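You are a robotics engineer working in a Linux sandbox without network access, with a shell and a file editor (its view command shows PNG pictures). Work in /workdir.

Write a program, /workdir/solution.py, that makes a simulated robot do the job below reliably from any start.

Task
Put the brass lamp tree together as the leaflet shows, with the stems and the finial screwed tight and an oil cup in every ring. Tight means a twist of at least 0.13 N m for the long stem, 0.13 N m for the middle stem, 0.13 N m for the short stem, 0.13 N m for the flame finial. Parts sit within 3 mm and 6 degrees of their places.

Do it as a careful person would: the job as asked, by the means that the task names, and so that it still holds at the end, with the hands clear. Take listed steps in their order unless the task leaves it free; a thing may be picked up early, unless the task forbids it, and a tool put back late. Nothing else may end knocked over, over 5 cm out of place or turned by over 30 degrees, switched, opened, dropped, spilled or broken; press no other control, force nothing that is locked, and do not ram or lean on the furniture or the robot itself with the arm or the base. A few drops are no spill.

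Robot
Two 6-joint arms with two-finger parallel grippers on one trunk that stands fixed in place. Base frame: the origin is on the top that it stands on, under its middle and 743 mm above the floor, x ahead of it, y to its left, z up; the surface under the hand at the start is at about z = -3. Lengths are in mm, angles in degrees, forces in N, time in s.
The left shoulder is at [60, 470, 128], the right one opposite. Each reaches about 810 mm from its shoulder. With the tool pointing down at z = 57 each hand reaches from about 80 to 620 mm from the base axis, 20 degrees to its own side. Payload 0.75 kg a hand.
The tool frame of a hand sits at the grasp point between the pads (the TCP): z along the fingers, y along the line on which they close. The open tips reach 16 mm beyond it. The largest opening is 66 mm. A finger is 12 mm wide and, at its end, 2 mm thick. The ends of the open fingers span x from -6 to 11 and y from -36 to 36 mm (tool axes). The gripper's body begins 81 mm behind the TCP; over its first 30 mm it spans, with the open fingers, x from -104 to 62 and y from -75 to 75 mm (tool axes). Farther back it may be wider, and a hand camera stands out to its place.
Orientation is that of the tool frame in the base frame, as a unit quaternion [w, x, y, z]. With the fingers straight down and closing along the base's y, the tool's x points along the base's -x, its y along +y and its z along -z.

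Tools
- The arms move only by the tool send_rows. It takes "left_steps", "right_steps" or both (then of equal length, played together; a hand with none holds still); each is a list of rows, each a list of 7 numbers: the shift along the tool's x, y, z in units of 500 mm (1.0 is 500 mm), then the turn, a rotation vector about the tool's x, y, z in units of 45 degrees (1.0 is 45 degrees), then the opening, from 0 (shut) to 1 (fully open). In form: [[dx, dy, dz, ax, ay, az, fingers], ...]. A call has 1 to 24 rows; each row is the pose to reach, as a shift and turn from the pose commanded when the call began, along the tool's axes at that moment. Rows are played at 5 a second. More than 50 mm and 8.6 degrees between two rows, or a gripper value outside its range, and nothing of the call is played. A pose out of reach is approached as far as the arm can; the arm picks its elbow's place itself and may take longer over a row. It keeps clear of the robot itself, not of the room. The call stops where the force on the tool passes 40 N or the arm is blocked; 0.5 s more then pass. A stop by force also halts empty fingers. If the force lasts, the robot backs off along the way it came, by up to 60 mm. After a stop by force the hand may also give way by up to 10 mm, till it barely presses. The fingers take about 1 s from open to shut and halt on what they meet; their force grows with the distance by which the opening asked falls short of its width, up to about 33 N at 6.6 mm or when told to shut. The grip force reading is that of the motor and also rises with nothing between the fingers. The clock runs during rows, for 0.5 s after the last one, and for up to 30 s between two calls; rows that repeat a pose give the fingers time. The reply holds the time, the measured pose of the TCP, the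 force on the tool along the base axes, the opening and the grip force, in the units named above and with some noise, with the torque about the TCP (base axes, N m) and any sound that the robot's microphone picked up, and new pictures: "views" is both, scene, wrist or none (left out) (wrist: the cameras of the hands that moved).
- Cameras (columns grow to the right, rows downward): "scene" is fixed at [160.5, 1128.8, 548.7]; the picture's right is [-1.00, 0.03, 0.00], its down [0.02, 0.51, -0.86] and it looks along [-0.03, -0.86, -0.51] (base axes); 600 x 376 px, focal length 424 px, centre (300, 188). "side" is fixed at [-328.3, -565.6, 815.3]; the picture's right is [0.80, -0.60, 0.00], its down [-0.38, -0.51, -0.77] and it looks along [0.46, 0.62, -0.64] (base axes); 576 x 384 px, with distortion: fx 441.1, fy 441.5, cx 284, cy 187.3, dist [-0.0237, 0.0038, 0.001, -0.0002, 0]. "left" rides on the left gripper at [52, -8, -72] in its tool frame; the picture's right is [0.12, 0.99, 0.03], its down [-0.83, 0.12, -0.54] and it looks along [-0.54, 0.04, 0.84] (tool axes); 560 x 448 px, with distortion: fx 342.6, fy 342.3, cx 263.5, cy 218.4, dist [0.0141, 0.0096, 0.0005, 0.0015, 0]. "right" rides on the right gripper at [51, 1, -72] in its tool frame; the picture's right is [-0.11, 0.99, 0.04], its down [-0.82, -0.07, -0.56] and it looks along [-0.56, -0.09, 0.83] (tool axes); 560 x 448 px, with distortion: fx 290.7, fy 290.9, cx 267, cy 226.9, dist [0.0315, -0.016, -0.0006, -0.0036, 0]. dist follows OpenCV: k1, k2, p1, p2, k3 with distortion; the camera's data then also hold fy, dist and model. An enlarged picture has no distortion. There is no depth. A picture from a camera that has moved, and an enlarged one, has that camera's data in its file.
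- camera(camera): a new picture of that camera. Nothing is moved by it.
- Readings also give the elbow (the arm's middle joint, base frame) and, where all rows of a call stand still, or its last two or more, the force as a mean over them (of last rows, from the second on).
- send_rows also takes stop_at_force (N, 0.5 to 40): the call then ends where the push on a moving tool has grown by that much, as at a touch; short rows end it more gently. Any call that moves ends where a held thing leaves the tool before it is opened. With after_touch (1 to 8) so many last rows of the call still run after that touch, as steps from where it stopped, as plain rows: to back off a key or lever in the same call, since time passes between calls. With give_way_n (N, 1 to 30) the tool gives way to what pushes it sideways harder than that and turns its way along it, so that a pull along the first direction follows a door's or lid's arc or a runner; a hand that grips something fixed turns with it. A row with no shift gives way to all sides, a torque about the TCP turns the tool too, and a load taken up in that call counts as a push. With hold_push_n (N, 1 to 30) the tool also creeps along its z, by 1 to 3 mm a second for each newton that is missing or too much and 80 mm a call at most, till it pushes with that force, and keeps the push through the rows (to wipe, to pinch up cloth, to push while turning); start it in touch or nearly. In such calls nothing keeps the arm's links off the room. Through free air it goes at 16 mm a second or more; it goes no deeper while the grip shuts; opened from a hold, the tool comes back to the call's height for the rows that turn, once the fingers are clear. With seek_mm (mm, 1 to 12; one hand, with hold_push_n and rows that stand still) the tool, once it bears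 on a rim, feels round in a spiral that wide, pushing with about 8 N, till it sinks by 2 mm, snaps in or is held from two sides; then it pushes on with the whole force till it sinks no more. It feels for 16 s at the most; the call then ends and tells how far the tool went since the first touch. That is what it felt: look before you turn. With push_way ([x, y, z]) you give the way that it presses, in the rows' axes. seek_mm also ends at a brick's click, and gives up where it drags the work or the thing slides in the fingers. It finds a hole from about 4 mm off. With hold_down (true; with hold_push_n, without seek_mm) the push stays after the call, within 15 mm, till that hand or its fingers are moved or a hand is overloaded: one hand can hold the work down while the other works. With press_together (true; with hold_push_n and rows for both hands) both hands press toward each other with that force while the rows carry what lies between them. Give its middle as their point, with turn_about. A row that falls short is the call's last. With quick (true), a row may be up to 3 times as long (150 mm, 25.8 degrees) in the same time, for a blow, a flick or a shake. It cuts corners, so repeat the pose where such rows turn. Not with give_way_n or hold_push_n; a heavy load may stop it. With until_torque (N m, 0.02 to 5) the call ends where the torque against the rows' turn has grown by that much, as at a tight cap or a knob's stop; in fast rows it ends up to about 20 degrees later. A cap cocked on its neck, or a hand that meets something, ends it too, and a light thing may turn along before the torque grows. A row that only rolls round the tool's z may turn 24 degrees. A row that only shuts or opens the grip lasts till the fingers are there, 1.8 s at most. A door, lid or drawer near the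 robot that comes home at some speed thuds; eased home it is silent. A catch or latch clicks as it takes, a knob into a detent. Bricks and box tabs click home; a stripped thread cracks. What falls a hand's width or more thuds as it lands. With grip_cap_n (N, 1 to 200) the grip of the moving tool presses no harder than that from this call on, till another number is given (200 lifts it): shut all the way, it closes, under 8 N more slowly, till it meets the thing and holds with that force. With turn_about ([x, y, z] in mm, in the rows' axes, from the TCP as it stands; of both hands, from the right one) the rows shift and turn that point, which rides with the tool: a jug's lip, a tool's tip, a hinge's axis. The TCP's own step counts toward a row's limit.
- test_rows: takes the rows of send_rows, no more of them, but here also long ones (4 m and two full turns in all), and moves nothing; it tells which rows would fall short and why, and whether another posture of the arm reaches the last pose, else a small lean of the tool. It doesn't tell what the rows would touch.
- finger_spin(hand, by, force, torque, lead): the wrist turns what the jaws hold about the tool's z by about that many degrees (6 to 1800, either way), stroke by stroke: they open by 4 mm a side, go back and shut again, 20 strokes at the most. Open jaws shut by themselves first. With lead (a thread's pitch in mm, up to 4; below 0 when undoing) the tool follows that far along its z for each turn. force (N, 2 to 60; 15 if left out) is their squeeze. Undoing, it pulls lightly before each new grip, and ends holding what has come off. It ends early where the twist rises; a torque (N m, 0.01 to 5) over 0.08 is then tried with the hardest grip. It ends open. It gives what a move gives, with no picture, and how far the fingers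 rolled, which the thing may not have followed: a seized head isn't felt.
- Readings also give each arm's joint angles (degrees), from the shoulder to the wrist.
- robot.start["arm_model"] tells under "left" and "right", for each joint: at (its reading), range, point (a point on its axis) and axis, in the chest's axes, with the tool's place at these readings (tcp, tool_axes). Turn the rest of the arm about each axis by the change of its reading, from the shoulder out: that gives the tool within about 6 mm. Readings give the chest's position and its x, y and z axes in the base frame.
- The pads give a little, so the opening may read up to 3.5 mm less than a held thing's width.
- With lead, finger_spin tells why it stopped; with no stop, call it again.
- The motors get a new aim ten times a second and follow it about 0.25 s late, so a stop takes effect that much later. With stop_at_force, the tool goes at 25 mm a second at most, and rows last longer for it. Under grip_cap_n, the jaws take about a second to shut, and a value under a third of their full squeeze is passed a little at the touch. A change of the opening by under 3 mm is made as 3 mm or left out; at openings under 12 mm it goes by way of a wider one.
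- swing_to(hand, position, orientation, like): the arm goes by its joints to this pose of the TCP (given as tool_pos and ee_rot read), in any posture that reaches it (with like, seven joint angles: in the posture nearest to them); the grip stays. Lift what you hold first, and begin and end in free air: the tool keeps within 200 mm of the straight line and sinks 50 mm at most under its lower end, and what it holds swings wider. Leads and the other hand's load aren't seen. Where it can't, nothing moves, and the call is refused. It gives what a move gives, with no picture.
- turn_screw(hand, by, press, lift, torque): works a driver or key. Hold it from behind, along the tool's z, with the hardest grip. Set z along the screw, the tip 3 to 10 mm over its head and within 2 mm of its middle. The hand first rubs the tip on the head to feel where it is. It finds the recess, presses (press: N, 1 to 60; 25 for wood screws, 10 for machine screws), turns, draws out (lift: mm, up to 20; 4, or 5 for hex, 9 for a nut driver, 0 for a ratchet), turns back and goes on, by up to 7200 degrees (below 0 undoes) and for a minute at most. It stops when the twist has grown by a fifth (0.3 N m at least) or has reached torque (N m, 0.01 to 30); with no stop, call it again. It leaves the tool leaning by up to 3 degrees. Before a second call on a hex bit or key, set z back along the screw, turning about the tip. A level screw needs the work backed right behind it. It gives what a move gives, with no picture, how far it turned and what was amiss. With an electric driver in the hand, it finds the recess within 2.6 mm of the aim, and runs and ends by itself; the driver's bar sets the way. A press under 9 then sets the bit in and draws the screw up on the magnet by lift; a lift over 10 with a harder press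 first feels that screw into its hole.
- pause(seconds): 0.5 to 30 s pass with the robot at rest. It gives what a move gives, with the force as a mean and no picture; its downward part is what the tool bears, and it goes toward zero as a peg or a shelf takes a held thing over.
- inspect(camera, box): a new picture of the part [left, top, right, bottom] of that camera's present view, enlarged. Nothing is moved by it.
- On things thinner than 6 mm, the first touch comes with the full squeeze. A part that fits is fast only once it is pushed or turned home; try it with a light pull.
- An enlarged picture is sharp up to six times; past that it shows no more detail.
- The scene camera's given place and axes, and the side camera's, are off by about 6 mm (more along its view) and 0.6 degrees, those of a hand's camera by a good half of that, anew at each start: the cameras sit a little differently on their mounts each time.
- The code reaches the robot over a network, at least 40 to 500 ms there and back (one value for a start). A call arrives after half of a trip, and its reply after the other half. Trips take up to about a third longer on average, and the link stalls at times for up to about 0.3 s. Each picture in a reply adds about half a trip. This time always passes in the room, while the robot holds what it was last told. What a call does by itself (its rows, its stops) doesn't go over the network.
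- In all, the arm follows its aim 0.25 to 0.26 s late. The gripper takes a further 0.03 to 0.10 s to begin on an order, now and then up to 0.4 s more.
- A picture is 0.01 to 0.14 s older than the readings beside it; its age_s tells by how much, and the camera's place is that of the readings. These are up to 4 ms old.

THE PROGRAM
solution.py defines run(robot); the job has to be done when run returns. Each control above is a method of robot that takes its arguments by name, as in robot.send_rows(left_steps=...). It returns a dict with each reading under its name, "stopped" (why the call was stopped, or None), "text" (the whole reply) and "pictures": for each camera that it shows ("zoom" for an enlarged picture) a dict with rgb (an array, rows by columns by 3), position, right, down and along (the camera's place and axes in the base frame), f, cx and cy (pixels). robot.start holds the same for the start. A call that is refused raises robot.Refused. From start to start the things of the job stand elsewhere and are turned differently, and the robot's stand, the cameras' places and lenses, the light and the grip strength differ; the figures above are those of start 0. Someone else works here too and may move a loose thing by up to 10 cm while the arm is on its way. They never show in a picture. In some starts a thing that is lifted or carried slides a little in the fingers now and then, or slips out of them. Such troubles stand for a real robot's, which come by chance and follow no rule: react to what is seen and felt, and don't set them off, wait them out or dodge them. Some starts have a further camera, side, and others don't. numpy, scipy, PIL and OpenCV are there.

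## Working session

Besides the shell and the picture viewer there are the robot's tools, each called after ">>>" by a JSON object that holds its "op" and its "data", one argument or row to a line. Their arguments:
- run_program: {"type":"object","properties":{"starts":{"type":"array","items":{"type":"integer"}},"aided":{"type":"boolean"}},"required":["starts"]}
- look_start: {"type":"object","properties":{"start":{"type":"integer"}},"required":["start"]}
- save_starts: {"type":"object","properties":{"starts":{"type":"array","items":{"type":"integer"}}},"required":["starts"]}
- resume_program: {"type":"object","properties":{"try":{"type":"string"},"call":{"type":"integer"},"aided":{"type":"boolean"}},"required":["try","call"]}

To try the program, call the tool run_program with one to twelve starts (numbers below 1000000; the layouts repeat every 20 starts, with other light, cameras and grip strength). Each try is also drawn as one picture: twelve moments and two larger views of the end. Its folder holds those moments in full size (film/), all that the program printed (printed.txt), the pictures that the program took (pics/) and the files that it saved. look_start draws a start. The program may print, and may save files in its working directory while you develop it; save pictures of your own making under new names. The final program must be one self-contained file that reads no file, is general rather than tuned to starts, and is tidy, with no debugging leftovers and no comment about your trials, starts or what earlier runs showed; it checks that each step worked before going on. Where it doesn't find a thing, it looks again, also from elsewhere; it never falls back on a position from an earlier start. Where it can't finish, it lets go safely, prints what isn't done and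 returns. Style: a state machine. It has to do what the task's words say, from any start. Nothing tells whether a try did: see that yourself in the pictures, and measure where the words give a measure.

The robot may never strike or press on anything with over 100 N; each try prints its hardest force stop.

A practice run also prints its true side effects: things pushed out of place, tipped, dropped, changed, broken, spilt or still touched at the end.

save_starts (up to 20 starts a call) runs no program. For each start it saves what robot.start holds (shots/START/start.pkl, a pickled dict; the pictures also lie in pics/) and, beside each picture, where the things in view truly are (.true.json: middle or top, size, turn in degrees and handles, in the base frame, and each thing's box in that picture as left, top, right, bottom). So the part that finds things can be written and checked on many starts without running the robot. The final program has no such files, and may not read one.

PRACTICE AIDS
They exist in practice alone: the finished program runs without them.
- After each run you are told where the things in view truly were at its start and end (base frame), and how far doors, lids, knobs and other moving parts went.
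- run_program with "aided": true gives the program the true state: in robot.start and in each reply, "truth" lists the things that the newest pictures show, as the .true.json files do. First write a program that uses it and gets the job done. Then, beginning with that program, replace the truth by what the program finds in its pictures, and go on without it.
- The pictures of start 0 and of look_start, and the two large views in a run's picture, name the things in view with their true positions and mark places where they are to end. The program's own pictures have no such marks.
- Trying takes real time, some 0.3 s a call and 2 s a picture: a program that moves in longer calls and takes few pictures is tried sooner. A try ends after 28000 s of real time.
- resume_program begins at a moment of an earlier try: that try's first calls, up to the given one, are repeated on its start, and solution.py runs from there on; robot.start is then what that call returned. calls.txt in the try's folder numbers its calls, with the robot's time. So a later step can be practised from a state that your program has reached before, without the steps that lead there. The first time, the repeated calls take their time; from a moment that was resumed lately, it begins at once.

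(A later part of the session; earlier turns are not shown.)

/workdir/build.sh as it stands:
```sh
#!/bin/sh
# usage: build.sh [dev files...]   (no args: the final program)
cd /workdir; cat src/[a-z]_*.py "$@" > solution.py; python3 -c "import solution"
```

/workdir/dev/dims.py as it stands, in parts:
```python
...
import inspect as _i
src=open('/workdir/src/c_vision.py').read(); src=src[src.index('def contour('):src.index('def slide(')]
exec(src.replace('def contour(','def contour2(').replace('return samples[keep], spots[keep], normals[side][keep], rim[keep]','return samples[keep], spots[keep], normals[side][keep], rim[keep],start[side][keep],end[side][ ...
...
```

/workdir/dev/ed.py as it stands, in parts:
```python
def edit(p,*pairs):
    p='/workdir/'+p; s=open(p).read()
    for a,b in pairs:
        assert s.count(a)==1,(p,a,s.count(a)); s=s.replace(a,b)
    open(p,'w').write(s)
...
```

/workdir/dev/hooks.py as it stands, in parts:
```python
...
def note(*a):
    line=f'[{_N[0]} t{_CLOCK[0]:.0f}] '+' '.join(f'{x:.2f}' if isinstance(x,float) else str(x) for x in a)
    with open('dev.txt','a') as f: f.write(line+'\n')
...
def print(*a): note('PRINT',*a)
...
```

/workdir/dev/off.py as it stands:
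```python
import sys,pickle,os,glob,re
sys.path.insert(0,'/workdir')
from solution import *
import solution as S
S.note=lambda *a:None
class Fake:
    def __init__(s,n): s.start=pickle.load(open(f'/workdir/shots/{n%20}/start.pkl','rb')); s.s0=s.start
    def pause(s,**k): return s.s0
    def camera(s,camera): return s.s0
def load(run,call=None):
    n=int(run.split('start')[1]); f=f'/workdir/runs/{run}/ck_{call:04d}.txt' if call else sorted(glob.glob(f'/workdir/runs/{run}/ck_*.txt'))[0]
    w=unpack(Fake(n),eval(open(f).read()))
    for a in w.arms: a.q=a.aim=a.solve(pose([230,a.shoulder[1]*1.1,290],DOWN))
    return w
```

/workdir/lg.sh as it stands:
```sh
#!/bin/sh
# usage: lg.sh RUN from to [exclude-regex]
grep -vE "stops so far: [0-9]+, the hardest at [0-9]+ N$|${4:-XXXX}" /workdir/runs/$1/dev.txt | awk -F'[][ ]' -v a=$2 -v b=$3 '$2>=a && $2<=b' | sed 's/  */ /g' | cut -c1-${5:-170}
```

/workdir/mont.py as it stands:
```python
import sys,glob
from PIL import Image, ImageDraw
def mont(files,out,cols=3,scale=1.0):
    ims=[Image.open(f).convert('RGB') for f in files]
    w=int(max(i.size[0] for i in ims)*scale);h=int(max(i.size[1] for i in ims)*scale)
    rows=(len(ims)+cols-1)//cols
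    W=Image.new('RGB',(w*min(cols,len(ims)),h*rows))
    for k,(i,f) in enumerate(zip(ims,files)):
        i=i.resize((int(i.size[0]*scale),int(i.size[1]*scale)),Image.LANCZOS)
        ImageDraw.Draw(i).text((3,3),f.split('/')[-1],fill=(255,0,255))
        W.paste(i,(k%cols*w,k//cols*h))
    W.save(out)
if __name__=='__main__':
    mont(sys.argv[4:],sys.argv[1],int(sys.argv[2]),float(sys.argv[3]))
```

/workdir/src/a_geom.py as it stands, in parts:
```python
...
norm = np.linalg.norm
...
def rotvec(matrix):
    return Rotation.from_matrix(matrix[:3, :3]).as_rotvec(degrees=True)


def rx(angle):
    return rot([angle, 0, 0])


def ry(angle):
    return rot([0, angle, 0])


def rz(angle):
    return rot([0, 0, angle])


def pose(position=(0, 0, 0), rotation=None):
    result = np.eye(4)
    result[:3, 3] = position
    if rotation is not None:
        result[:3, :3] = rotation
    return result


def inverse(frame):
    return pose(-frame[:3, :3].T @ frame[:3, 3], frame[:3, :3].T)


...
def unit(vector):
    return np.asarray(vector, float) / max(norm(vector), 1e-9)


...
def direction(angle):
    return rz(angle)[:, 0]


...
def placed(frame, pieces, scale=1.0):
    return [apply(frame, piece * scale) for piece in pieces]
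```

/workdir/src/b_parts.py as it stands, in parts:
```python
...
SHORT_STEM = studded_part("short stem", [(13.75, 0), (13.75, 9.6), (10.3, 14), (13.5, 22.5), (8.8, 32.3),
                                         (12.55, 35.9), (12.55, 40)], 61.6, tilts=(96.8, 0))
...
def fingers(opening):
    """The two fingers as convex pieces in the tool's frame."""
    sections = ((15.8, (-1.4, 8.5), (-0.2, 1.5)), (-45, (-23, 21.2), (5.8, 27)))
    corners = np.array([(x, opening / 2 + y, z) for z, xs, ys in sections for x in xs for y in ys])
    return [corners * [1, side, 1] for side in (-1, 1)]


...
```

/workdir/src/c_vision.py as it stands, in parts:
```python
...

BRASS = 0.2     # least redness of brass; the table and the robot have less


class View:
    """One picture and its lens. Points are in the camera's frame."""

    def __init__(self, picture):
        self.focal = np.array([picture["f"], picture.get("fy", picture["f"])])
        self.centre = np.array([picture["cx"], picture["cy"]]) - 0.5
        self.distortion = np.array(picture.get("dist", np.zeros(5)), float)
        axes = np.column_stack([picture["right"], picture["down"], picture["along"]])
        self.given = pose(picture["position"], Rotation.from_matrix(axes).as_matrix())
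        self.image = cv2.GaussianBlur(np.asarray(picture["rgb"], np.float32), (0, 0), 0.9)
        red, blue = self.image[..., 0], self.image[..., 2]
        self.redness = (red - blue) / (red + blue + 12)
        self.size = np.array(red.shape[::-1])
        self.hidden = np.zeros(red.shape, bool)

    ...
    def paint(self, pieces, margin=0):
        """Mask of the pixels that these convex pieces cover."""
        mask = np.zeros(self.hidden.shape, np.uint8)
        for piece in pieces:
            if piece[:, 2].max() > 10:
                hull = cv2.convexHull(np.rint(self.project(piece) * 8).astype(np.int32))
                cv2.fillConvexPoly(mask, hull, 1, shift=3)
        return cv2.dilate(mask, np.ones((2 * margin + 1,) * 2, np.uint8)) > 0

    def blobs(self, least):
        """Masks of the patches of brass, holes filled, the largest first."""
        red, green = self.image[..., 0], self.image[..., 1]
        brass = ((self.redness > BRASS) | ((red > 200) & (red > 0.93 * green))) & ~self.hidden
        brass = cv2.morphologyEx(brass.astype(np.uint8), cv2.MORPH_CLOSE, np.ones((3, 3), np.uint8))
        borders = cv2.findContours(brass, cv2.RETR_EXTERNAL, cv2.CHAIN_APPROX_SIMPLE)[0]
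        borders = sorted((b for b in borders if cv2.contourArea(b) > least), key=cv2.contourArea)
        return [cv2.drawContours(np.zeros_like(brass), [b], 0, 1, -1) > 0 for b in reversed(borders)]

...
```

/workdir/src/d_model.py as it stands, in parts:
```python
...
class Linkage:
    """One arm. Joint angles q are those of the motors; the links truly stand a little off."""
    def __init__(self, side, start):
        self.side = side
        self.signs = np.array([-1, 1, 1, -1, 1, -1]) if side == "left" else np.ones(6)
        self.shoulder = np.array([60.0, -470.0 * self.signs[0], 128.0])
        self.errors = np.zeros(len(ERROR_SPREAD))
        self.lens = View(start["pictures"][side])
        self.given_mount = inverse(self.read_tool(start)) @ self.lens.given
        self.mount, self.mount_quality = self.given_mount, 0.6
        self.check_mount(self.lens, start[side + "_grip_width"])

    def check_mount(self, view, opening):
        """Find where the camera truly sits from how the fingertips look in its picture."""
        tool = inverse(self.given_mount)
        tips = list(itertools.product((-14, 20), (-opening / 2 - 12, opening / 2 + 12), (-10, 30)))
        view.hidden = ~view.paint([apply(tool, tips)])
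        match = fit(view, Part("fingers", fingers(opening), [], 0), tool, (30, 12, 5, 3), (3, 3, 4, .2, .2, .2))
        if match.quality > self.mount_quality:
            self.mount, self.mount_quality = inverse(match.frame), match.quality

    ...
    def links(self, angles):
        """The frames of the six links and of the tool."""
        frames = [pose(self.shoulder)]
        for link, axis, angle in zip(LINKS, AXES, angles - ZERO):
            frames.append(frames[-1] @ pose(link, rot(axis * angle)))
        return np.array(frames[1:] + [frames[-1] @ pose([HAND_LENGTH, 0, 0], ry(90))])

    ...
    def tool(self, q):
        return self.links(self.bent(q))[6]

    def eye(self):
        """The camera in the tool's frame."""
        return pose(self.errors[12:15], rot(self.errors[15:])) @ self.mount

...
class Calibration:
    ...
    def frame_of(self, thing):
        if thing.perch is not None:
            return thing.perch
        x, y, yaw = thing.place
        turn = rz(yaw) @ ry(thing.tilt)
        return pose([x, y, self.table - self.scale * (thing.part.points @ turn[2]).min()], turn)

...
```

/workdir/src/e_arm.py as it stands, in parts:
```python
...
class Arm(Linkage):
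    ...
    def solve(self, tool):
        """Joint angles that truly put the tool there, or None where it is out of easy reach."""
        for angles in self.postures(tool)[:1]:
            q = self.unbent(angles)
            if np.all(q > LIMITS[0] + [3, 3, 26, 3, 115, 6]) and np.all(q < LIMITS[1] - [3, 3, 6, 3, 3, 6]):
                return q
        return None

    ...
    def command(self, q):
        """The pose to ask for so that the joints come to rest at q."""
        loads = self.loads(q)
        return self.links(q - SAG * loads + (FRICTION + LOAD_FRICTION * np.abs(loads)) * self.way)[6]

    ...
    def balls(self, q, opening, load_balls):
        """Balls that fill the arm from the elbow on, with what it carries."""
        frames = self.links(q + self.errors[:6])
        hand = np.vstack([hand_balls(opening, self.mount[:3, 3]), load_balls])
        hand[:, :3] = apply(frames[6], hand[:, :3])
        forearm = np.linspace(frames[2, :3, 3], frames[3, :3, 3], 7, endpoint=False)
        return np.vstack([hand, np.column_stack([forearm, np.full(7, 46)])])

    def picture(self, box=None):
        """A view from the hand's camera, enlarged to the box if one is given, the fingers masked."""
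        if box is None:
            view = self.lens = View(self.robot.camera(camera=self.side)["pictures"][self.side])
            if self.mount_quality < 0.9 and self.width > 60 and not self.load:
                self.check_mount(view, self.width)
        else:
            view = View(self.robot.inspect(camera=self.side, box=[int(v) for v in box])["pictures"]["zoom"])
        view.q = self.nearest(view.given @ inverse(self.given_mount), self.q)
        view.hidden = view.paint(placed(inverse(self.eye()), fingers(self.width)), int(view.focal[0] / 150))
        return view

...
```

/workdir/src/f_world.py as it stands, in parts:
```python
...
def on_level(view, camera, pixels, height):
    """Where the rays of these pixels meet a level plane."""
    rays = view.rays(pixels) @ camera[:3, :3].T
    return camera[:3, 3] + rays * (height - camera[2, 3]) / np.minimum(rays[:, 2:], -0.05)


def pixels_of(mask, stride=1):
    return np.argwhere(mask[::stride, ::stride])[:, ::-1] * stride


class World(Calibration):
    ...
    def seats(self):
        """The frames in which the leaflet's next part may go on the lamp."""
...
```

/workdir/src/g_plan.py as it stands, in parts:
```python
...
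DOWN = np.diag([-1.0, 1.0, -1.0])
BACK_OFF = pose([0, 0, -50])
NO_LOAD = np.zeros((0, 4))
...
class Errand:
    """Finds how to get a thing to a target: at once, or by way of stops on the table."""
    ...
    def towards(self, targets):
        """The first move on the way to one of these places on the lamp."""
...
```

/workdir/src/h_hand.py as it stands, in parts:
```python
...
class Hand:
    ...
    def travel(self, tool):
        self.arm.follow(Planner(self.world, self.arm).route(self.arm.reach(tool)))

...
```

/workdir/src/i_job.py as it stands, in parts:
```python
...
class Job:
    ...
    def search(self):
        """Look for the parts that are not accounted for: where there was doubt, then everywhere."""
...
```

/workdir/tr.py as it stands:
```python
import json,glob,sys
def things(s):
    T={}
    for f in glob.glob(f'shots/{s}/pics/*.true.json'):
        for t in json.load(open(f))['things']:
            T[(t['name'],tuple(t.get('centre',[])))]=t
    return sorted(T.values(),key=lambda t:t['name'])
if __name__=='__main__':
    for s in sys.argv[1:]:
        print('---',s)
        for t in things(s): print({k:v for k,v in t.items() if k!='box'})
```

View /tmp/a.png

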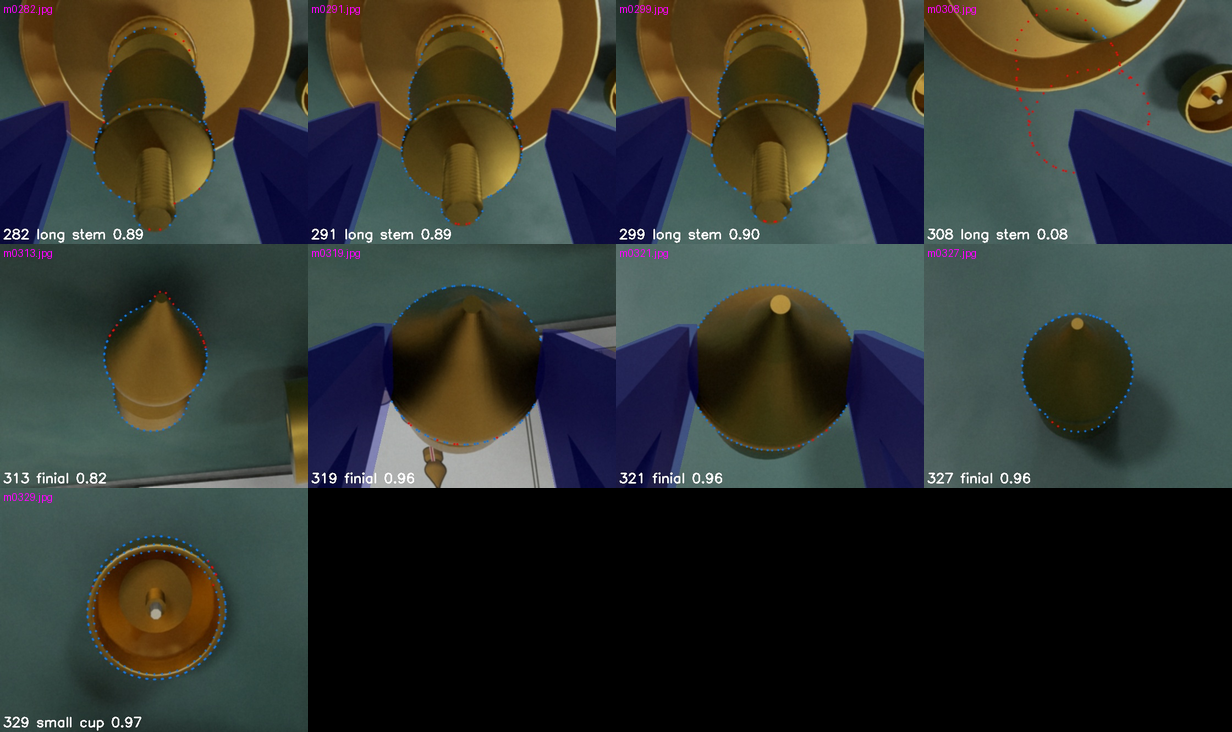

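```bash
cd /workdir && ./lg.sh 021_start1 299 311; ./lg.sh 021_start1 345 420 "  move|in hand"; cd runs/021_start1; python3 ../../mont.py /tmp/a.png 4 0.55 $(grep "match left long stem" dev.txt | awk -F'[][ ]' '$2>310{printf "m%04d.jpg\n",$2}' | head -4)
```

```text
[299 t489] match left long stem 0.90 at [235.4 69. 52.9] off [ 0.4 -1.4 2.5 0.3 0. -0. ]
[300 t491] move l 1 [235.8 67.4 124.8] err [-0. -0.3 2.6] dq [ 0.02 -0.41 0.12 -0.09 -0.23 -1.09] F [4.1, -10.5, 0.6] w 43.70
[301 t492] move l 1 [235.8 67.4 124.8] err [-0.4 -0.1 -1.2] dq [-0.12 0.25 -0.15 0.16 0.2 -0.32] F [-4.2, 12.2, -2.2] w 43.70
[304 t500] TEXT send_rows stopped in row 9 (left hand): the held thing left the tool; the commanded pose is now the measured one
[304 t500] roll False q [ 76.8 116.4] T [-0.1, 0.0, -0.13] 0.00
[308 t506] match left long stem 0.08 at [235.4 69. 52.9] off [ 0.2 -6.3 -3.2 -0.2 -0.1 0. ]
[308 t506] PRINT Trouble: the long stem is not on its stud
[308 t506] STATE recover
[310 t510] move l 4 [255.8 72.6 175.7] err [0.6 1.7 0.5] dq [ 0.16 -0.08 0.02 0. 0.31 -0.66] F [-0.7, 0.6, -5.8] w 59.20
[311 t511] STATE search
[311 t511] PICK left finial 83.70 [424.6 71.9 159.7] cost 31.50 leans 40 44 to [260. 240. -7.4] 
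[348 t577] match left small cup 0.73 at [ 60.4 120. -7.2] off [ 0.1 -0.2 -0.5 0.3 0.5 -0. ]
[348 t577] PICK left large cross 0 [257. 362.7 44.1] cost 4.56 leans 0 0 to [235.4 69. 117.5] FINAL
[350 t581] match left large cross 0.91 at [257. 362.7 -7.3] off [-0.2 1.1 0.1 0.1 -0.2 0. ]
[355 t589] match left large cross 0.74 at [253.7 365.9 35.5] off [ 0.5 -0.1 -0.5 0.5 -0.6 0. ]
[357 t593] match left large cross 0.81 at [239.2 68.2 157.5] off [ 0.2 0.1 -0.1 -0. -0.3 -0.1]
[358 t593] match left long stem 0.25 at [235.4 69. 52.9] off [ 1.3 0.6 -0.2 0.9 -0.7 0. ]
[358 t593] PRINT Trouble: the lamp is not where it was
[358 t593] STATE recover
[360 t597] match left large cross 0.86 at [379.4 356.8 33.2] off [ 0.3 0.1 -0.2 0.3 -0.3 0. ]
[366 t606] match left large cross 0.90 at [381. 360.7 -7.2] off [ 0.2 0.1 1.3 0.2 -0.3 -0.2]
[366 t606] STATE search
[366 t606] PICK left large cross 0 [381. 360.5 0.6] cost 3.93 leans 0 0 to [235.4 69. 117.5] FINAL
[368 t608] match left large cross 0.89 at [381. 360.5 -7.1] off [ 0.4 0.5 1. 0.2 -0.3 0. ]
[374 t618] match left large cross 0.81 at [378.4 362.2 33.8] off [-0.2 0.1 0.1 0.6 -0.7 -0.1]
[376 t622] match left large cross 0.81 at [235.3 69.8 160. ] off [ 0.2 -0. -0.1 -0.1 -0.3 -0. ]
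[377 t622] match left long stem 0.36 at [235.4 69. 52.9] off [ 2.2 0.9 0.7 -2. 0.6 0. ]
[377 t622] PRINT Trouble: the lamp is not where it was
[377 t622] STATE recover
[379 t626] match left large cross 0.83 at [379.1 358.5 33.3] off [ 0.5 -0.1 -0.3 0. -0. -0.1]
[385 t635] match left large cross 0.89 at [381.1 359.9 -7. ] off [ 0.8 -0.1 0.9 0.2 -0.3 -0.1]
[385 t635] STATE search
[385 t635] PICK left large cross 0 [381.8 359.7 -0.1] cost 3.94 leans 0 0 to [235.4 69. 117.5] FINAL
[387 t637] match left large cross 0.88 at [381.8 359.7 -6.9] off [-0.3 0.2 0.8 0.1 -0.3 0. ]
[392 t645] match left large cross 0.84 at [378.1 360.5 35.4] off [-0.1 0.5 -0.1 0.6 -0.9 -0. ]
[394 t649] match left large cross 0.83 at [236.1 69.6 161.3] off [ 0.5 -0. 0.1 -0.2 -0.2 -0.1]
[395 t649] match left long stem 0.28 at [235.4 69. 52.9] off [-0.7 -0. -1.4 -0.3 0.4 0. ]
[395 t649] PRINT Trouble: the lamp is not where it was
[395 t649] STATE recover
[397 t654] match left large cross 0.83 at [378.4 358.3 32.8] off [ 0.4 0.1 -0.2 0.1 -0.2 -0.2]
[403 t662] match left large cross 0.90 at [380.4 360. -6.9] off [ 0.3 -0.2 0.9 0.2 -0.3 -0.1]
[403 t662] STATE search
[403 t662] PICK left large cross 0 [380.6 359.6 -0.5] cost 4.06 leans 0 0 to [235.4 69. 117.5] FINAL
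[405 t664] match left large cross 0.90 at [380.6 359.6 -6.8] off [ 0. 0.3 0.5 0.2 -0.2 0. ]
[411 t674] match left large cross 0.83 at [377.7 361. 34.9] off [-0.1 0.2 0.3 0.7 -1. -0.1]
[413 t678] match left large cross 0.82 at [234.1 72.7 155.7] off [ 0.1 -0.2 0.3 -0.5 -0.2 -0. ]
[414 t678] match left long stem 0.25 at [235.4 69. 52.9] off [-1.5 0.1 2.3 -1.6 2.5 0. ]
[414 t678] PRINT Trouble: the lamp is not where it was
[414 t678] STATE recover
[416 t682] match left large cross 0.80 at [379.7 355.1 34.2] off [ 0.5 -0.2 -0.1 0.3 -0.1 -0.1]
```

View /tmp/a.png

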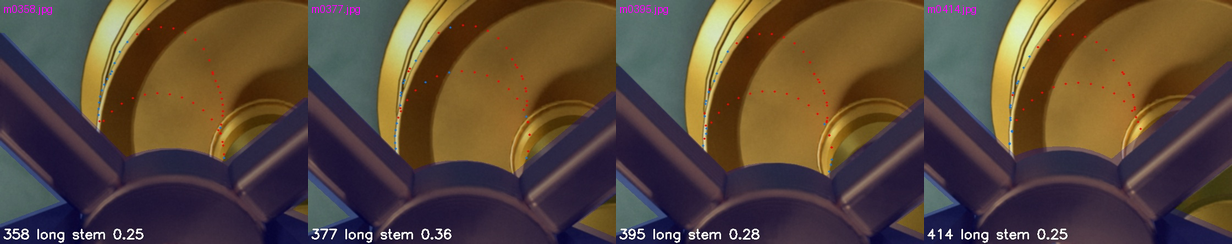

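```bash
cd /workdir && cat > /tmp/t.py <<'E'
import sys; sys.path.insert(0,'/workdir/dev')
from off import *
import builtins; P=builtins.print
w=load('021_start3',660); a=w.arms[1]
t=[t for t in w.things if t.part is SHORT_STEM][0]
m=Errand(w,t).towards(w.seats()); tool=w.frame_of(t)@m.grasp
for T in (tool,tool@BACK_OFF):
    q=a.solve(T); P(q,T[:3]); 
    b=a.balls(q,40,NO_LOAD); d=norm(b[:,:2]-a.shoulder[:2],axis=1)-b[:,3]
    for k in np.argsort(d)[:5]: P(k,b[k],d[k].round())
q=a.solve(tool@BACK_OFF)+[0.99,1.16,-5.36,1.56,2.15,7.89]; b=a.balls(q,40,NO_LOAD); d=norm(b[:,:2]-a.shoulder[:2],axis=1)-b[:,3]; P(q)
for k in np.argsort(d)[:5]: P(k,b[k],d[k].round())
P(a.links(q)[:,:3,3])
E
python3 /tmp/t.py; grep -A1 "robot's body" runs/021_start0/dev.txt | cut -c1-250 | head
```

```text
[ 34.4  -2.6 157.6 -44.7  62.2 -23.6] [[   0.    -1.     0.   207.2]
 [  -0.7   -0.    -0.7 -514.9]
 [   0.7   -0.    -0.7   17.4]]
31 [  96.8 -445.   430.5   46. ] -2.0
32 [ 111.8 -434.9  391.7   46. ] 17.0
33 [ 126.8 -424.7  352.9   46. ] 35.0
34 [ 141.8 -414.5  314.1   46. ] 53.0
22 [ 144.9 -453.5   81.    22. ] 64.0
[ 43.4  -8.8 151.8 -35.4  74.5 -27.8] [[   0.    -1.     0.   205.9]
 [  -0.7   -0.    -0.7 -479.5]
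 [   0.7   -0.    -0.7   52.7]]
31 [  68.5 -462.   433.6   46. ] -34.0
32 [  87.4 -444.4  399.4   46. ] -9.0
33 [ 106.2 -426.7  365.1   46. ] 17.0
34 [ 125.  -409.1  330.9   46. ] 43.0
35 [ 143.9 -391.5  296.7   46. ] 69.0
[ 44.3  -7.7 146.5 -33.8  76.6 -19.9]
31 [  72.8 -457.6  433.3   46. ] -28.0
32 [  93.1 -437.9  401.    46. ] 0.0
33 [ 113.4 -418.3  368.8   46. ] 28.0
34 [ 133.7 -398.6  336.6   46. ] 57.0
35 [ 153.9 -379.   304.3   46. ] 85.0
[[  60.  -470.   128. ]
 [  60.  -470.   128. ]
 [  73.6 -456.7  433.2]
 [ 214.9 -318.6  207.5]
 [ 214.9 -318.6  207.5]
 [ 214.9 -318.6  207.5]
 [ 225.3 -459.5   66.5]]
[615 t1024] TEXT send_rows left hand out of reach, approached as far as the arm can: row 19 (row 19: the arm would meet the robot's body; short by 25.0 mm and 2.0 degrees) | stops so far: 5, the hardest at 43 N
[615 t1024]   move l 3 [-103.7   38.8  260.3] err [ 2.  23.1 29.1] dq [-0.15 -2.38 -2.25 -1.66  5.96  0.06] F [-1.5, -1.7, 6.0] w 66.00
--
[859 t1472] TEXT send_rows right hand out of reach, approached as far as the arm can: row 21 (row 21: the arm would meet the robot's body; short by 4.0 mm and 5.0 degrees) | stops so far: 5, the hardest at 43 N
[859 t1472]   move r 1 [-268.7   -1.5  226.3] err [-3.6 -4.4 -3.8] dq [ 0.76 -0.45  1.21 -0.69 -0.69 -6.55] F [7.6, -16.6, -6.2] w 66.00
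[863 t1475] TEXT send_rows right hand out of reach, approached as far as the arm can: row 1 (row 1: the arm would meet the robot's body; short by 10.0 mm and 1.0 degrees) | stops so far: 5, the hardest at 43 N
[864 t1477] TEXT send_rows right hand out of reach, approached as far as the arm can: row 8 (row 8: joint 6 at its end (1 is at the shoulder); short by 28.0 mm and 6.0 degrees) | stops so far: 5, the hardest at 43 N
--
[930 t1589] TEXT send_rows left hand out of reach, approached as far as the arm can: row 16 (row 16: the arm would meet the robot's body; short by 24.0 mm and 3.0 degrees) | stops so far: 5, the hardest at 43 N
[930 t1589]   move l 2 [-100.7  139.6  260.4] err [-21.5 -16.3 -22.4] dq [-2.56  2.49  0.9   1.43 -6.24 -0.22] F [-0.7, 0.5, -5.8] w 66.00
```

```bash
cd /workdir && cat > dev/e12.py <<'E'
def main(robot):
    w=World(robot); rng=np.random.default_rng(1); out=[]
    for a in w.arms: Hand(w,a).travel(pose([300,a.shoulder[1]*0.8,260],DOWN))
    for k in range(520):
        a=w.arms[k%2]; c=a.shoulder[:2] if k%8<5 else np.zeros(2)
        while True:
            p=np.append(c+direction(rng.uniform(-120,120))[:2]*rng.uniform(60,260),rng.uniform(15,80))
            T=pose(p,rz(rng.uniform(0,360))@ry(rng.uniform(-50,50))@rx(rng.choice([-15,0,0,15]))@DOWN)
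            q=a.solve(T)
            if q is None or abs(q[5])>150 or abs(q[3])>120: continue
            g=(lambda b:(norm(b[:,:2]-c,axis=1)-b[:,3])[b[:,2]<260].min())(a.balls(q,66,NO_LOAD))
            if (45 if c[0] else 15)<g<(130 if c[0] else 90): break
        base=a.command(a.aim)
        rows=[[*(x[:3,3]/500),*(rotvec(x)/45),1.] for x in (inverse(base)@a.links(qq)[6] for qq in np.linspace(a.q,q,7)[1:])]
        try: r=robot.r.test_rows(**{a.side+'_steps':np.array(rows).tolist()}); out.append((a.side,q,r['text']))
        except robot.Refused as e: out.append((a.side,q,'REF '+str(e)))
    pickle.dump(out,open('probe.pkl','wb')); note(r.keys())
E
./build.sh dev/hooks.py dev/e12.py
```

```text
(no output)
```

>>> {"op": "run_program", "data": {
  "starts": [3],
  "aided": true
}}

```text
start 3: the program ran to its end; ended at 37 s after 522 calls; force stops 0; side effects: none; picture: runs/022_start3/film.png
truly, at the start (base frame, mm): lamp foot middle [299.0, -88.0, 33.0], turned -94.0 degrees; drip dish middle [291.0, 57.0, 6.0], turned -104.0 degrees; lamp collar middle [307.0, -347.0, 6.0], turned -50.0 degrees; large lamp cross middle [331.0, 244.0, 4.0], turned -53.0 degrees; large oil cup middle [183.0, 80.0, 11.0], turned 16.0 degrees; large oil cup middle [434.0, -139.0, 11.0], turned -152.0 degrees; large oil cup middle [383.0, 85.0, 11.0], turned -72.0 degrees; large oil cup middle [299.0, -249.0, 11.0], turned -77.0 degrees; small lamp cross middle [102.0, -174.0, 4.0], turned 151.0 degrees; small oil cup middle [297.0, -416.0, 11.0], turned -71.0 degrees; small oil cup middle [201.0, -299.0, 11.0], turned -131.0 degrees; small oil cup middle [432.0, -240.0, 11.0], turned 128.0 degrees; small oil cup middle [370.0, -404.0, 11.0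], turned -140.0 degrees; crown dish middle [515.0, -457.0, 4.0], turned 115.0 degrees; long stem middle [386.0, -323.0, 13.0], turned 109.0 degrees; middle stem middle [404.0, -23.0, 12.0], turned -59.0 degrees
truly, at the end (base frame, mm): lamp foot middle [299.0, -88.0, 33.0], turned -94.0 degrees; drip dish middle [291.0, 57.0, 6.0], turned -104.0 degrees; lamp collar middle [307.0, -347.0, 6.0], turned -50.0 degrees; large lamp cross middle [331.0, 244.0, 4.0], turned -53.0 degrees; large oil cup middle [183.0, 80.0, 11.0], turned 16.0 degrees; large oil cup middle [434.0, -139.0, 11.0], turned -152.0 degrees; large oil cup middle [383.0, 85.0, 11.0], turned -72.0 degrees; large oil cup middle [299.0, -249.0, 11.0], turned -77.0 degrees; small lamp cross middle [102.0, -174.0, 4.0], turned 151.0 degrees; small oil cup middle [297.0, -416.0, 11.0], turned -71.0 degrees; small oil cup middle [201.0, -299.0, 11.0], turned -131.0 degrees; small oil cup middle [432.0, -240.0, 11.0], turned 128.0 degrees; small oil cup middle [370.0, -404.0, 11.0], turned -140.0 degrees; crown dish middle [515.0, -457.0, 4.0], turned 115.0 degrees; long stem middle [386.0, -323.0, 13.0], turned 109.0 degrees; middle stem middle [404.0, -23.0, 12.0], turned -59.0 degrees
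```

```bash
cd /workdir && cat > /tmp/t.py <<'E'
import sys; sys.path.insert(0,'/workdir/dev')
from off import *
import builtins; P=builtins.print
w=load('021_start3',660)
for a in w.arms: a.errors[:]=0
D=pickle.load(open('runs/022_start3/probe.pkl','rb'))
P(collections.Counter(re.sub(r'[\d.]+','N',t)[:150] for s,q,t in D).most_common(6))
R=[]
for k,(s,q,t) in enumerate(D):
    a=w.arms[s=='right']; b=a.balls(q,66,NO_LOAD); R.append((k%8<5,a,b,"robot's body" in t))
for base in (True,False):
    X=[r for r in R if r[0]==base]; y=np.array([r[3] for r in X]); P(len(y),y.sum())
    for grp,sl in (('fingers',slice(0,18)),('rail',slice(18,23)),('cam',slice(23,25)),('body',slice(25,28)),('bracket',slice(28,31)),('fore',slice(31,38))):
      g=np.array([(lambda b,c:(norm(b[:,:2]-c,axis=1)-b[:,3]+1000*(b[:,2]>(220 if base else 900))).min())(r[2][sl],r[1].shoulder[:2]*base) for r in X])
      P(base,grp,'ok smallest',np.sort(g[~y])[:6].round())
    g=np.array([(lambda b,c:(norm(b[:,:2]-c,axis=1)-b[:,3]+1000*(b[:,2]>(220 if base else 900))).min())(r[2],r[1].shoulder[:2]*base) for r in X])
    P('fail largest',np.sort(g[y])[-14:].round())
    for lo in range(10,130,10): m=(g>=lo)&(g<lo+10); P(lo,m.sum(),y[m].sum(),end=' | ')
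    P()
E
python3 /tmp/t.py
```

```text
[('every row is in reach', 272), ("left hand would fall short: row N (row N: the arm would meet the robot's body; short by N mm and N degrees; no clear posture reaches the last pose fro", 78), ("right hand would fall short: row N (row N: the arm would meet the robot's body; short by N mm and N degrees; no clear posture reaches the last pose fr", 49), ("left hand would fall short: row N, N (row N: the arm would meet the robot's body; short by N mm and N degrees; no clear posture reaches the last pose ", 22), ("right hand would fall short: row N, N (row N: the arm would meet the robot's body; short by N mm and N degrees; no clear posture reaches the last pose", 21), ('right hand would fall short: row N (row N: joint N at its end (N is at the shoulder); short by N mm and N degrees; another posture of the arm reaches ', 19)]
325 152
True fingers ok smallest [53. 72. 80. 84. 84. 89.]
True rail ok smallest [47. 75. 79. 79. 79. 80.]
True cam ok smallest [74. 74. 81. 81. 83. 87.]
True body ok smallest [79. 85. 87. 88. 89. 92.]
True bracket ok smallest [55. 57. 57. 58. 61. 69.]
True fore ok smallest [ 93. 102. 137. 166. 181. 214.]
fail largest [ 95.  95.  97.  97.  98.  98.  98. 101. 102. 102. 102. 103. 116. 121.]
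10 0 0 | 20 0 0 | 30 0 0 | 40 19 18 | 50 33 29 | 60 33 31 | 70 35 26 | 80 37 25 | 90 33 16 | 100 41 5 | 110 38 1 | 120 39 1 | 
195 37
False fingers ok smallest [21. 24. 30. 31. 33. 38.]
False rail ok smallest [17. 21. 28. 30. 32. 33.]
False cam ok smallest [28. 31. 31. 32. 35. 37.]
False body ok smallest [17. 22. 24. 25. 26. 32.]
False bracket ok smallest [20. 20. 21. 23. 27. 27.]
False fore ok smallest [-25. -19. -10.  -3.  16.  19.]
fail largest [40. 41. 46. 47. 50. 51. 52. 56. 60. 62. 72. 74. 83. 88.]
10 13 7 | 20 24 9 | 30 25 7 | 40 29 4 | 50 34 4 | 60 24 2 | 70 24 2 | 80 18 2 | 90 0 0 | 100 0 0 | 110 0 0 | 120 0 0 | 
```

```bash
cd /workdir && cat >> /tmp/t.py <<'E'
P('-----')
from scipy.optimize import differential_evolution
X=[(r,t) for r,(s,q,t) in zip(R,D) if r[0] and ('every row' in t or ("robot's body" in t and re.search(r'row (\d, )*6 \(',t)))]
y=np.array([r[3] for r,t in X]); B=np.array([r[2]-[*r[1].shoulder[:2],0,0] for r,t in X])
rad=norm(B[...,:2],axis=2)
grp=np.r_[[0]*18,[1]*5,[2]*2,[3]*3,[4]*3,[5]*7]
def gap(p):
    g=np.full(len(B),99.)
    for r,top in (p[:2],p[2:4]):
        s,u=rad-r,B[...,2]-top
        g=np.minimum(g,(np.where((s>0)&(u>0),np.hypot(s,u),np.maximum(s,u))-B[...,3]-(np.r_[p[4:],0][grp] if len(p)>4 else 0)).min(1))
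    return g
for n in (0,5):
    r=differential_evolution(lambda p:(1/(1+np.exp(-np.where(y,1,-1)*gap(p)/2))).sum(),[(40,140),(0,150),(30,120),(100,260)]+[(-40,30)]*n,seed=0,maxiter=120,tol=1e-4)
    g=gap(r.x); P(r.x.round(),len(y),'wrong',((g<0)!=y).sum(),'fail gaps',np.sort(g[y])[-8:].round(),'ok gaps',np.sort(g[~y])[:8].round())
E
python3 /tmp/t.py | sed -n '/-----/,$p'; python3 - <<'E'
import tr,numpy as np
for s in range(20):
    o=[]
    for t in tr.things(s):
        c=np.array(t['centre'][:2]); d=min(np.hypot(c[0]-60,abs(c[1])-470),999); p=np.hypot(*c)
        if d<200: o.append(f"{t['name']} b{d:.0f}")
        if p<125: o.append(f"{t['name']} p{p:.0f}")
    print(s,o)
E
```

```text
-----
[117.  72.  68. 145.] 297 wrong 12 fail gaps [-2. -2. -1. -0.  1.  3.  4.  7.] ok gaps [-10.  -8.  -6.  -5.  -3.  -2.  -2.  -0.]
[102.  75.  38. 233.  11.  12. -27.  29.   4.] 297 wrong 6 fail gaps [-2. -2. -2. -1.  1.  3.  4. 10.] ok gaps [-5. -3.  0.  0.  2.  2.  3.  3.]
0 ['large oil cup b189']
1 ['small oil cup b176']
2 ['crown dish b178', 'large oil cup b158', 'small oil cup b167']
3 []
4 ['lamp collar b175', 'large oil cup b145', 'large oil cup b149']
5 ['crown dish b153', 'large oil cup b169', 'middle stem p104', 'small oil cup p87']
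6 ['large oil cup b133', 'small oil cup b147']
7 ['small oil cup p97', 'small oil cup b181']
8 ['lamp collar b182', 'large oil cup b191']
9 ['drip dish b183']
10 ['crown dish b174', 'large oil cup b161']
11 ['middle stem b193', 'small oil cup b147', 'small oil cup p108']
12 ['small oil cup b166']
13 ['small oil cup p116']
14 ['middle stem b132']
15 ['drip dish b187', 'large oil cup b193', 'small oil cup b165']
16 ['large oil cup b192']
17 ['crown dish b155', 'large lamp cross b200']
18 ['long stem b175']
19 ['lamp collar p123']
```

```bash
cd /workdir && cat > /tmp/t.py <<'E'
import sys; sys.path.insert(0,'/workdir/dev')
from off import *
import builtins; P=builtins.print
for s in sorted(map(int,os.listdir('shots'))):
    st=pickle.load(open(f'shots/{s}/start.pkl','rb')); o=[]
    for c in ('left','right'):
        a=Linkage(c,st); v=View(st['pictures'][c]); f=v.paint(placed(inverse(a.eye()),fingers(66)))
        px=pixels_of(~f,4); g=on_level(v,v.given,px,-4); ok=(g[:,0]>150)&(g[:,0]<480)&(abs(g[:,1])<520)
        im=cv2.blur(v.image,(3,3)); G=(im[...,1]-im[...,0])/(im[...,1]+im[...,0]+12)
        t=G[px[ok,1],px[ok,0]]; r=v.redness[px[ok,1],px[ok,0]]; t=t[r<.15]
        o.append('table g %.2f (%.2f) r %.2f finger g %.2f r %.2f'%(np.median(t),np.percentile(t,10),np.median(r),np.median(G[f]),np.median(v.redness[f])))
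    P(s,' | '.join(o))
E
python3 /tmp/t.py
```

```text
0 table g 0.12 (0.11) r -0.05 finger g 0.01 r 0.03 | table g 0.08 (0.06) r -0.01 finger g -0.03 r 0.06
1 table g 0.13 (0.10) r -0.09 finger g -0.01 r 0.05 | table g 0.10 (0.09) r -0.03 finger g -0.03 r 0.08
2 table g 0.13 (0.12) r -0.04 finger g 0.01 r 0.04 | table g 0.10 (0.06) r 0.02 finger g -0.05 r 0.09
3 table g 0.10 (0.09) r -0.06 finger g -0.01 r 0.04 | table g 0.13 (0.11) r -0.06 finger g 0.01 r 0.05
4 table g 0.10 (0.08) r -0.06 finger g -0.01 r 0.04 | table g 0.10 (0.09) r -0.06 finger g -0.02 r 0.05
5 table g 0.11 (0.08) r -0.03 finger g -0.02 r 0.08 | table g 0.12 (0.10) r -0.04 finger g -0.01 r 0.09
6 table g 0.15 (0.13) r -0.13 finger g 0.00 r 0.04 | table g 0.14 (0.12) r -0.11 finger g 0.01 r 0.02
7 table g 0.12 (0.10) r -0.04 finger g -0.03 r 0.10 | table g 0.09 (0.07) r -0.07 finger g -0.04 r 0.08
8 table g 0.10 (0.08) r -0.02 finger g 0.00 r 0.05 | table g 0.09 (0.07) r -0.02 finger g -0.01 r 0.06
9 table g 0.07 (0.06) r -0.04 finger g -0.05 r 0.10 | table g 0.10 (0.08) r -0.04 finger g -0.02 r 0.08
10 table g 0.13 (0.12) r -0.04 finger g 0.00 r 0.06 | table g 0.13 (0.11) r -0.03 finger g -0.01 r 0.07
11 table g 0.13 (0.11) r -0.10 finger g 0.03 r 0.01 | table g 0.12 (0.11) r -0.12 finger g 0.01 r 0.02
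12 table g 0.15 (0.12) r -0.03 finger g -0.01 r 0.07 | table g 0.13 (0.10) r -0.04 finger g -0.01 r 0.06
13 table g 0.17 (0.15) r -0.14 finger g 0.03 r 0.00 | table g 0.14 (0.11) r -0.12 finger g -0.01 r 0.03
14 table g 0.15 (0.13) r -0.13 finger g 0.01 r 0.02 | table g 0.11 (0.08) r -0.12 finger g -0.04 r 0.05
15 table g 0.11 (0.08) r -0.04 finger g -0.03 r 0.07 | table g 0.12 (0.11) r -0.05 finger g -0.01 r 0.04
16 table g 0.10 (0.09) r -0.05 finger g -0.02 r 0.11 | table g 0.10 (0.08) r -0.09 finger g -0.02 r 0.05
17 table g 0.10 (0.09) r -0.12 finger g 0.00 r -0.01 | table g 0.08 (0.08) r -0.04 finger g -0.04 r 0.12
18 table g 0.15 (0.13) r -0.05 finger g 0.01 r 0.03 | table g 0.20 (0.17) r -0.09 finger g 0.02 r 0.01
19 table g 0.18 (0.16) r -0.13 finger g 0.02 r 0.05 | table g 0.09 (0.08) r -0.05 finger g -0.04 r 0.10
```

```bash
cd /workdir && cat > /tmp/t.py <<'E'
import sys,json; sys.path.insert(0,'/workdir/dev')
from off import *
import builtins; P=builtins.print
from PIL import Image
for f,pts in (('100_right',[(226,100,-743),(226,200,-743),(260,210,-743),(296,100,-4),(296,200,-4),(300,350,-4),(400,352,-4)]),('097_right',[(330,110,-743),(160,195,-743),(325,45,-4),(100,180,-4)])):
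    d=json.load(open(f'runs/021_start0/pics/{f}.json')); 
    if f=='100_right': P(list(d))
    d=d.get('camera',d) if isinstance(d.get('camera'),dict) else d
    d['rgb']=np.array(Image.open(f'runs/021_start0/pics/{f}.png')); v=View(d)
    for x,y,z in pts: P(f,on_level(v,v.given,[x,y],z))
E
python3 /tmp/t.py
```

```text
['position', 'right', 'down', 'along', 'f', 'cx', 'cy', 'fy', 'dist', 'model', 'age_s']
100_right [[ 317.9 -716.3 -743. ]]
100_right [[ 700.5 -774.4 -743. ]]
100_right [[ 761.9 -636.2 -743. ]]
100_right [[ 253.2 -568.    -4. ]]
100_right [[ 389.6 -572.1   -4. ]]
100_right [[ 726.1 -573.7   -4. ]]
100_right [[ 762.8 -362.3   -4. ]]
097_right [[ 667.3 -785.1 -743. ]]
097_right [[ -62.4 -675.6 -743. ]]
097_right [[ 586.2 -582.9   -4. ]]
097_right [[ 250.7 -547.6   -4. ]]
```

```bash
cd /workdir && cat dev/ed.py && cat > /tmp/e.py <<'E'
import sys; sys.path.insert(0,'/workdir/dev')
from ed import *
edit('src/c_vision.py',
('''BRASS = 0.2     # least redness of brass; the table and the robot have less
''','''BRASS = 0.2     # least redness of brass; the table and the robot have less
TABLE = 0.05    # least greenness of the table
FINGER_COLOUR = np.array([1.0, 0.99, 0.88])
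'''),
('def __init__(self, picture):','def __init__(self, picture, balance=1.0):'),
('''np.asarray(picture["rgb"], np.float32), (0, 0), 0.9)
        red, blue = self.image[..., 0], self.image[..., 2]
        self.redness = (red - blue) / (red + blue + 12)
''','''np.float32(picture["rgb"] * balance), (0, 0), 0.9)
        red, green, blue = cv2.split(self.image)
        self.brass = (red - blue > BRASS * (red + blue + 12)) | ((red > 200) & (red > 0.93 * green))
        self.bare = cv2.blur((green - red) / (green + red + 12), (3, 3)) > TABLE
'''),
('''        return cv2.dilate(mask, np.ones((2 * margin + 1,) * 2, np.uint8)) > 0
''','''        return grown(mask, margin)
'''),
('''        red, green = self.image[..., 0], self.image[..., 1]
        brass = ((self.redness > BRASS) | ((red > 200) & (red > 0.93 * green))) & ~self.hidden
        brass = cv2.morphologyEx(brass.astype(np.uint8), cv2.MORPH_CLOSE, np.ones((3, 3), np.uint8))
''','''        brass = cv2.morphologyEx(np.uint8(self.brass & ~self.hidden), cv2.MORPH_CLOSE, np.ones((3, 3), np.uint8))
'''),
('''class View:''','''def grown(mask, margin):
    return cv2.dilate(np.uint8(mask), np.ones((2 * margin + 1,) * 2, np.uint8)) > 0


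class View:'''))
edit('src/d_model.py',
('''        self.check_mount(self.lens, start[side + "_grip_width"])
''','''        self.width = start[side + "_grip_width"]
        self.check_mount(self.lens)
        shown = self.lens.image[self.lens.paint(placed(inverse(self.mount), fingers(self.width)))]
        self.balance = unit(FINGER_COLOUR) / unit(np.median(shown, axis=0))     # undoes the colour cast
'''),
('def check_mount(self, view, opening):','def check_mount(self, view):'),
('        tool = inverse(self.given_mount)\n','        tool, opening = inverse(self.given_mount), self.width\n'))
edit('src/e_arm.py',
('["pictures"][self.side])\n','["pictures"][self.side], self.balance)\n'),
('self.check_mount(view, self.width)','self.check_mount(view)'),
('''            view = View(self.robot.inspect(camera=self.side, box=[int(v) for v in box])["pictures"]["zoom"])
''','''            reply = self.robot.inspect(camera=self.side, box=[int(v) for v in box])
            view = View(reply["pictures"]["zoom"], self.balance)
'''))
E
python3 /tmp/e.py; grep -n "redness" src/*.py
```

```text
def edit(p,*pairs):
    p='/workdir/'+p; s=open(p).read()
    for a,b in pairs:
        assert s.count(a)==1,(p,a,s.count(a)); s=s.replace(a,b)
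    open(p,'w').write(s)
def span(p,a,b,new):
    p='/workdir/'+p; s=open(p).read(); i=s.index(a); j=s.index(b,i+1) if b else len(s); open(p,'w').write(s[:i]+new+s[j:])
src/c_vision.py:5:BRASS = 0.2     # least redness of brass; the table and the robot have less
src/c_vision.py:79:        redness = (colours[..., 0] - colours[..., 2]) / (colours[..., 0] + colours[..., 2] + 12)
src/c_vision.py:80:        leaves_brass = np.clip(np.minimum(redness[:, :-12], 1.5 * BRASS) - redness[:, 12:], 0, 0.25)
```

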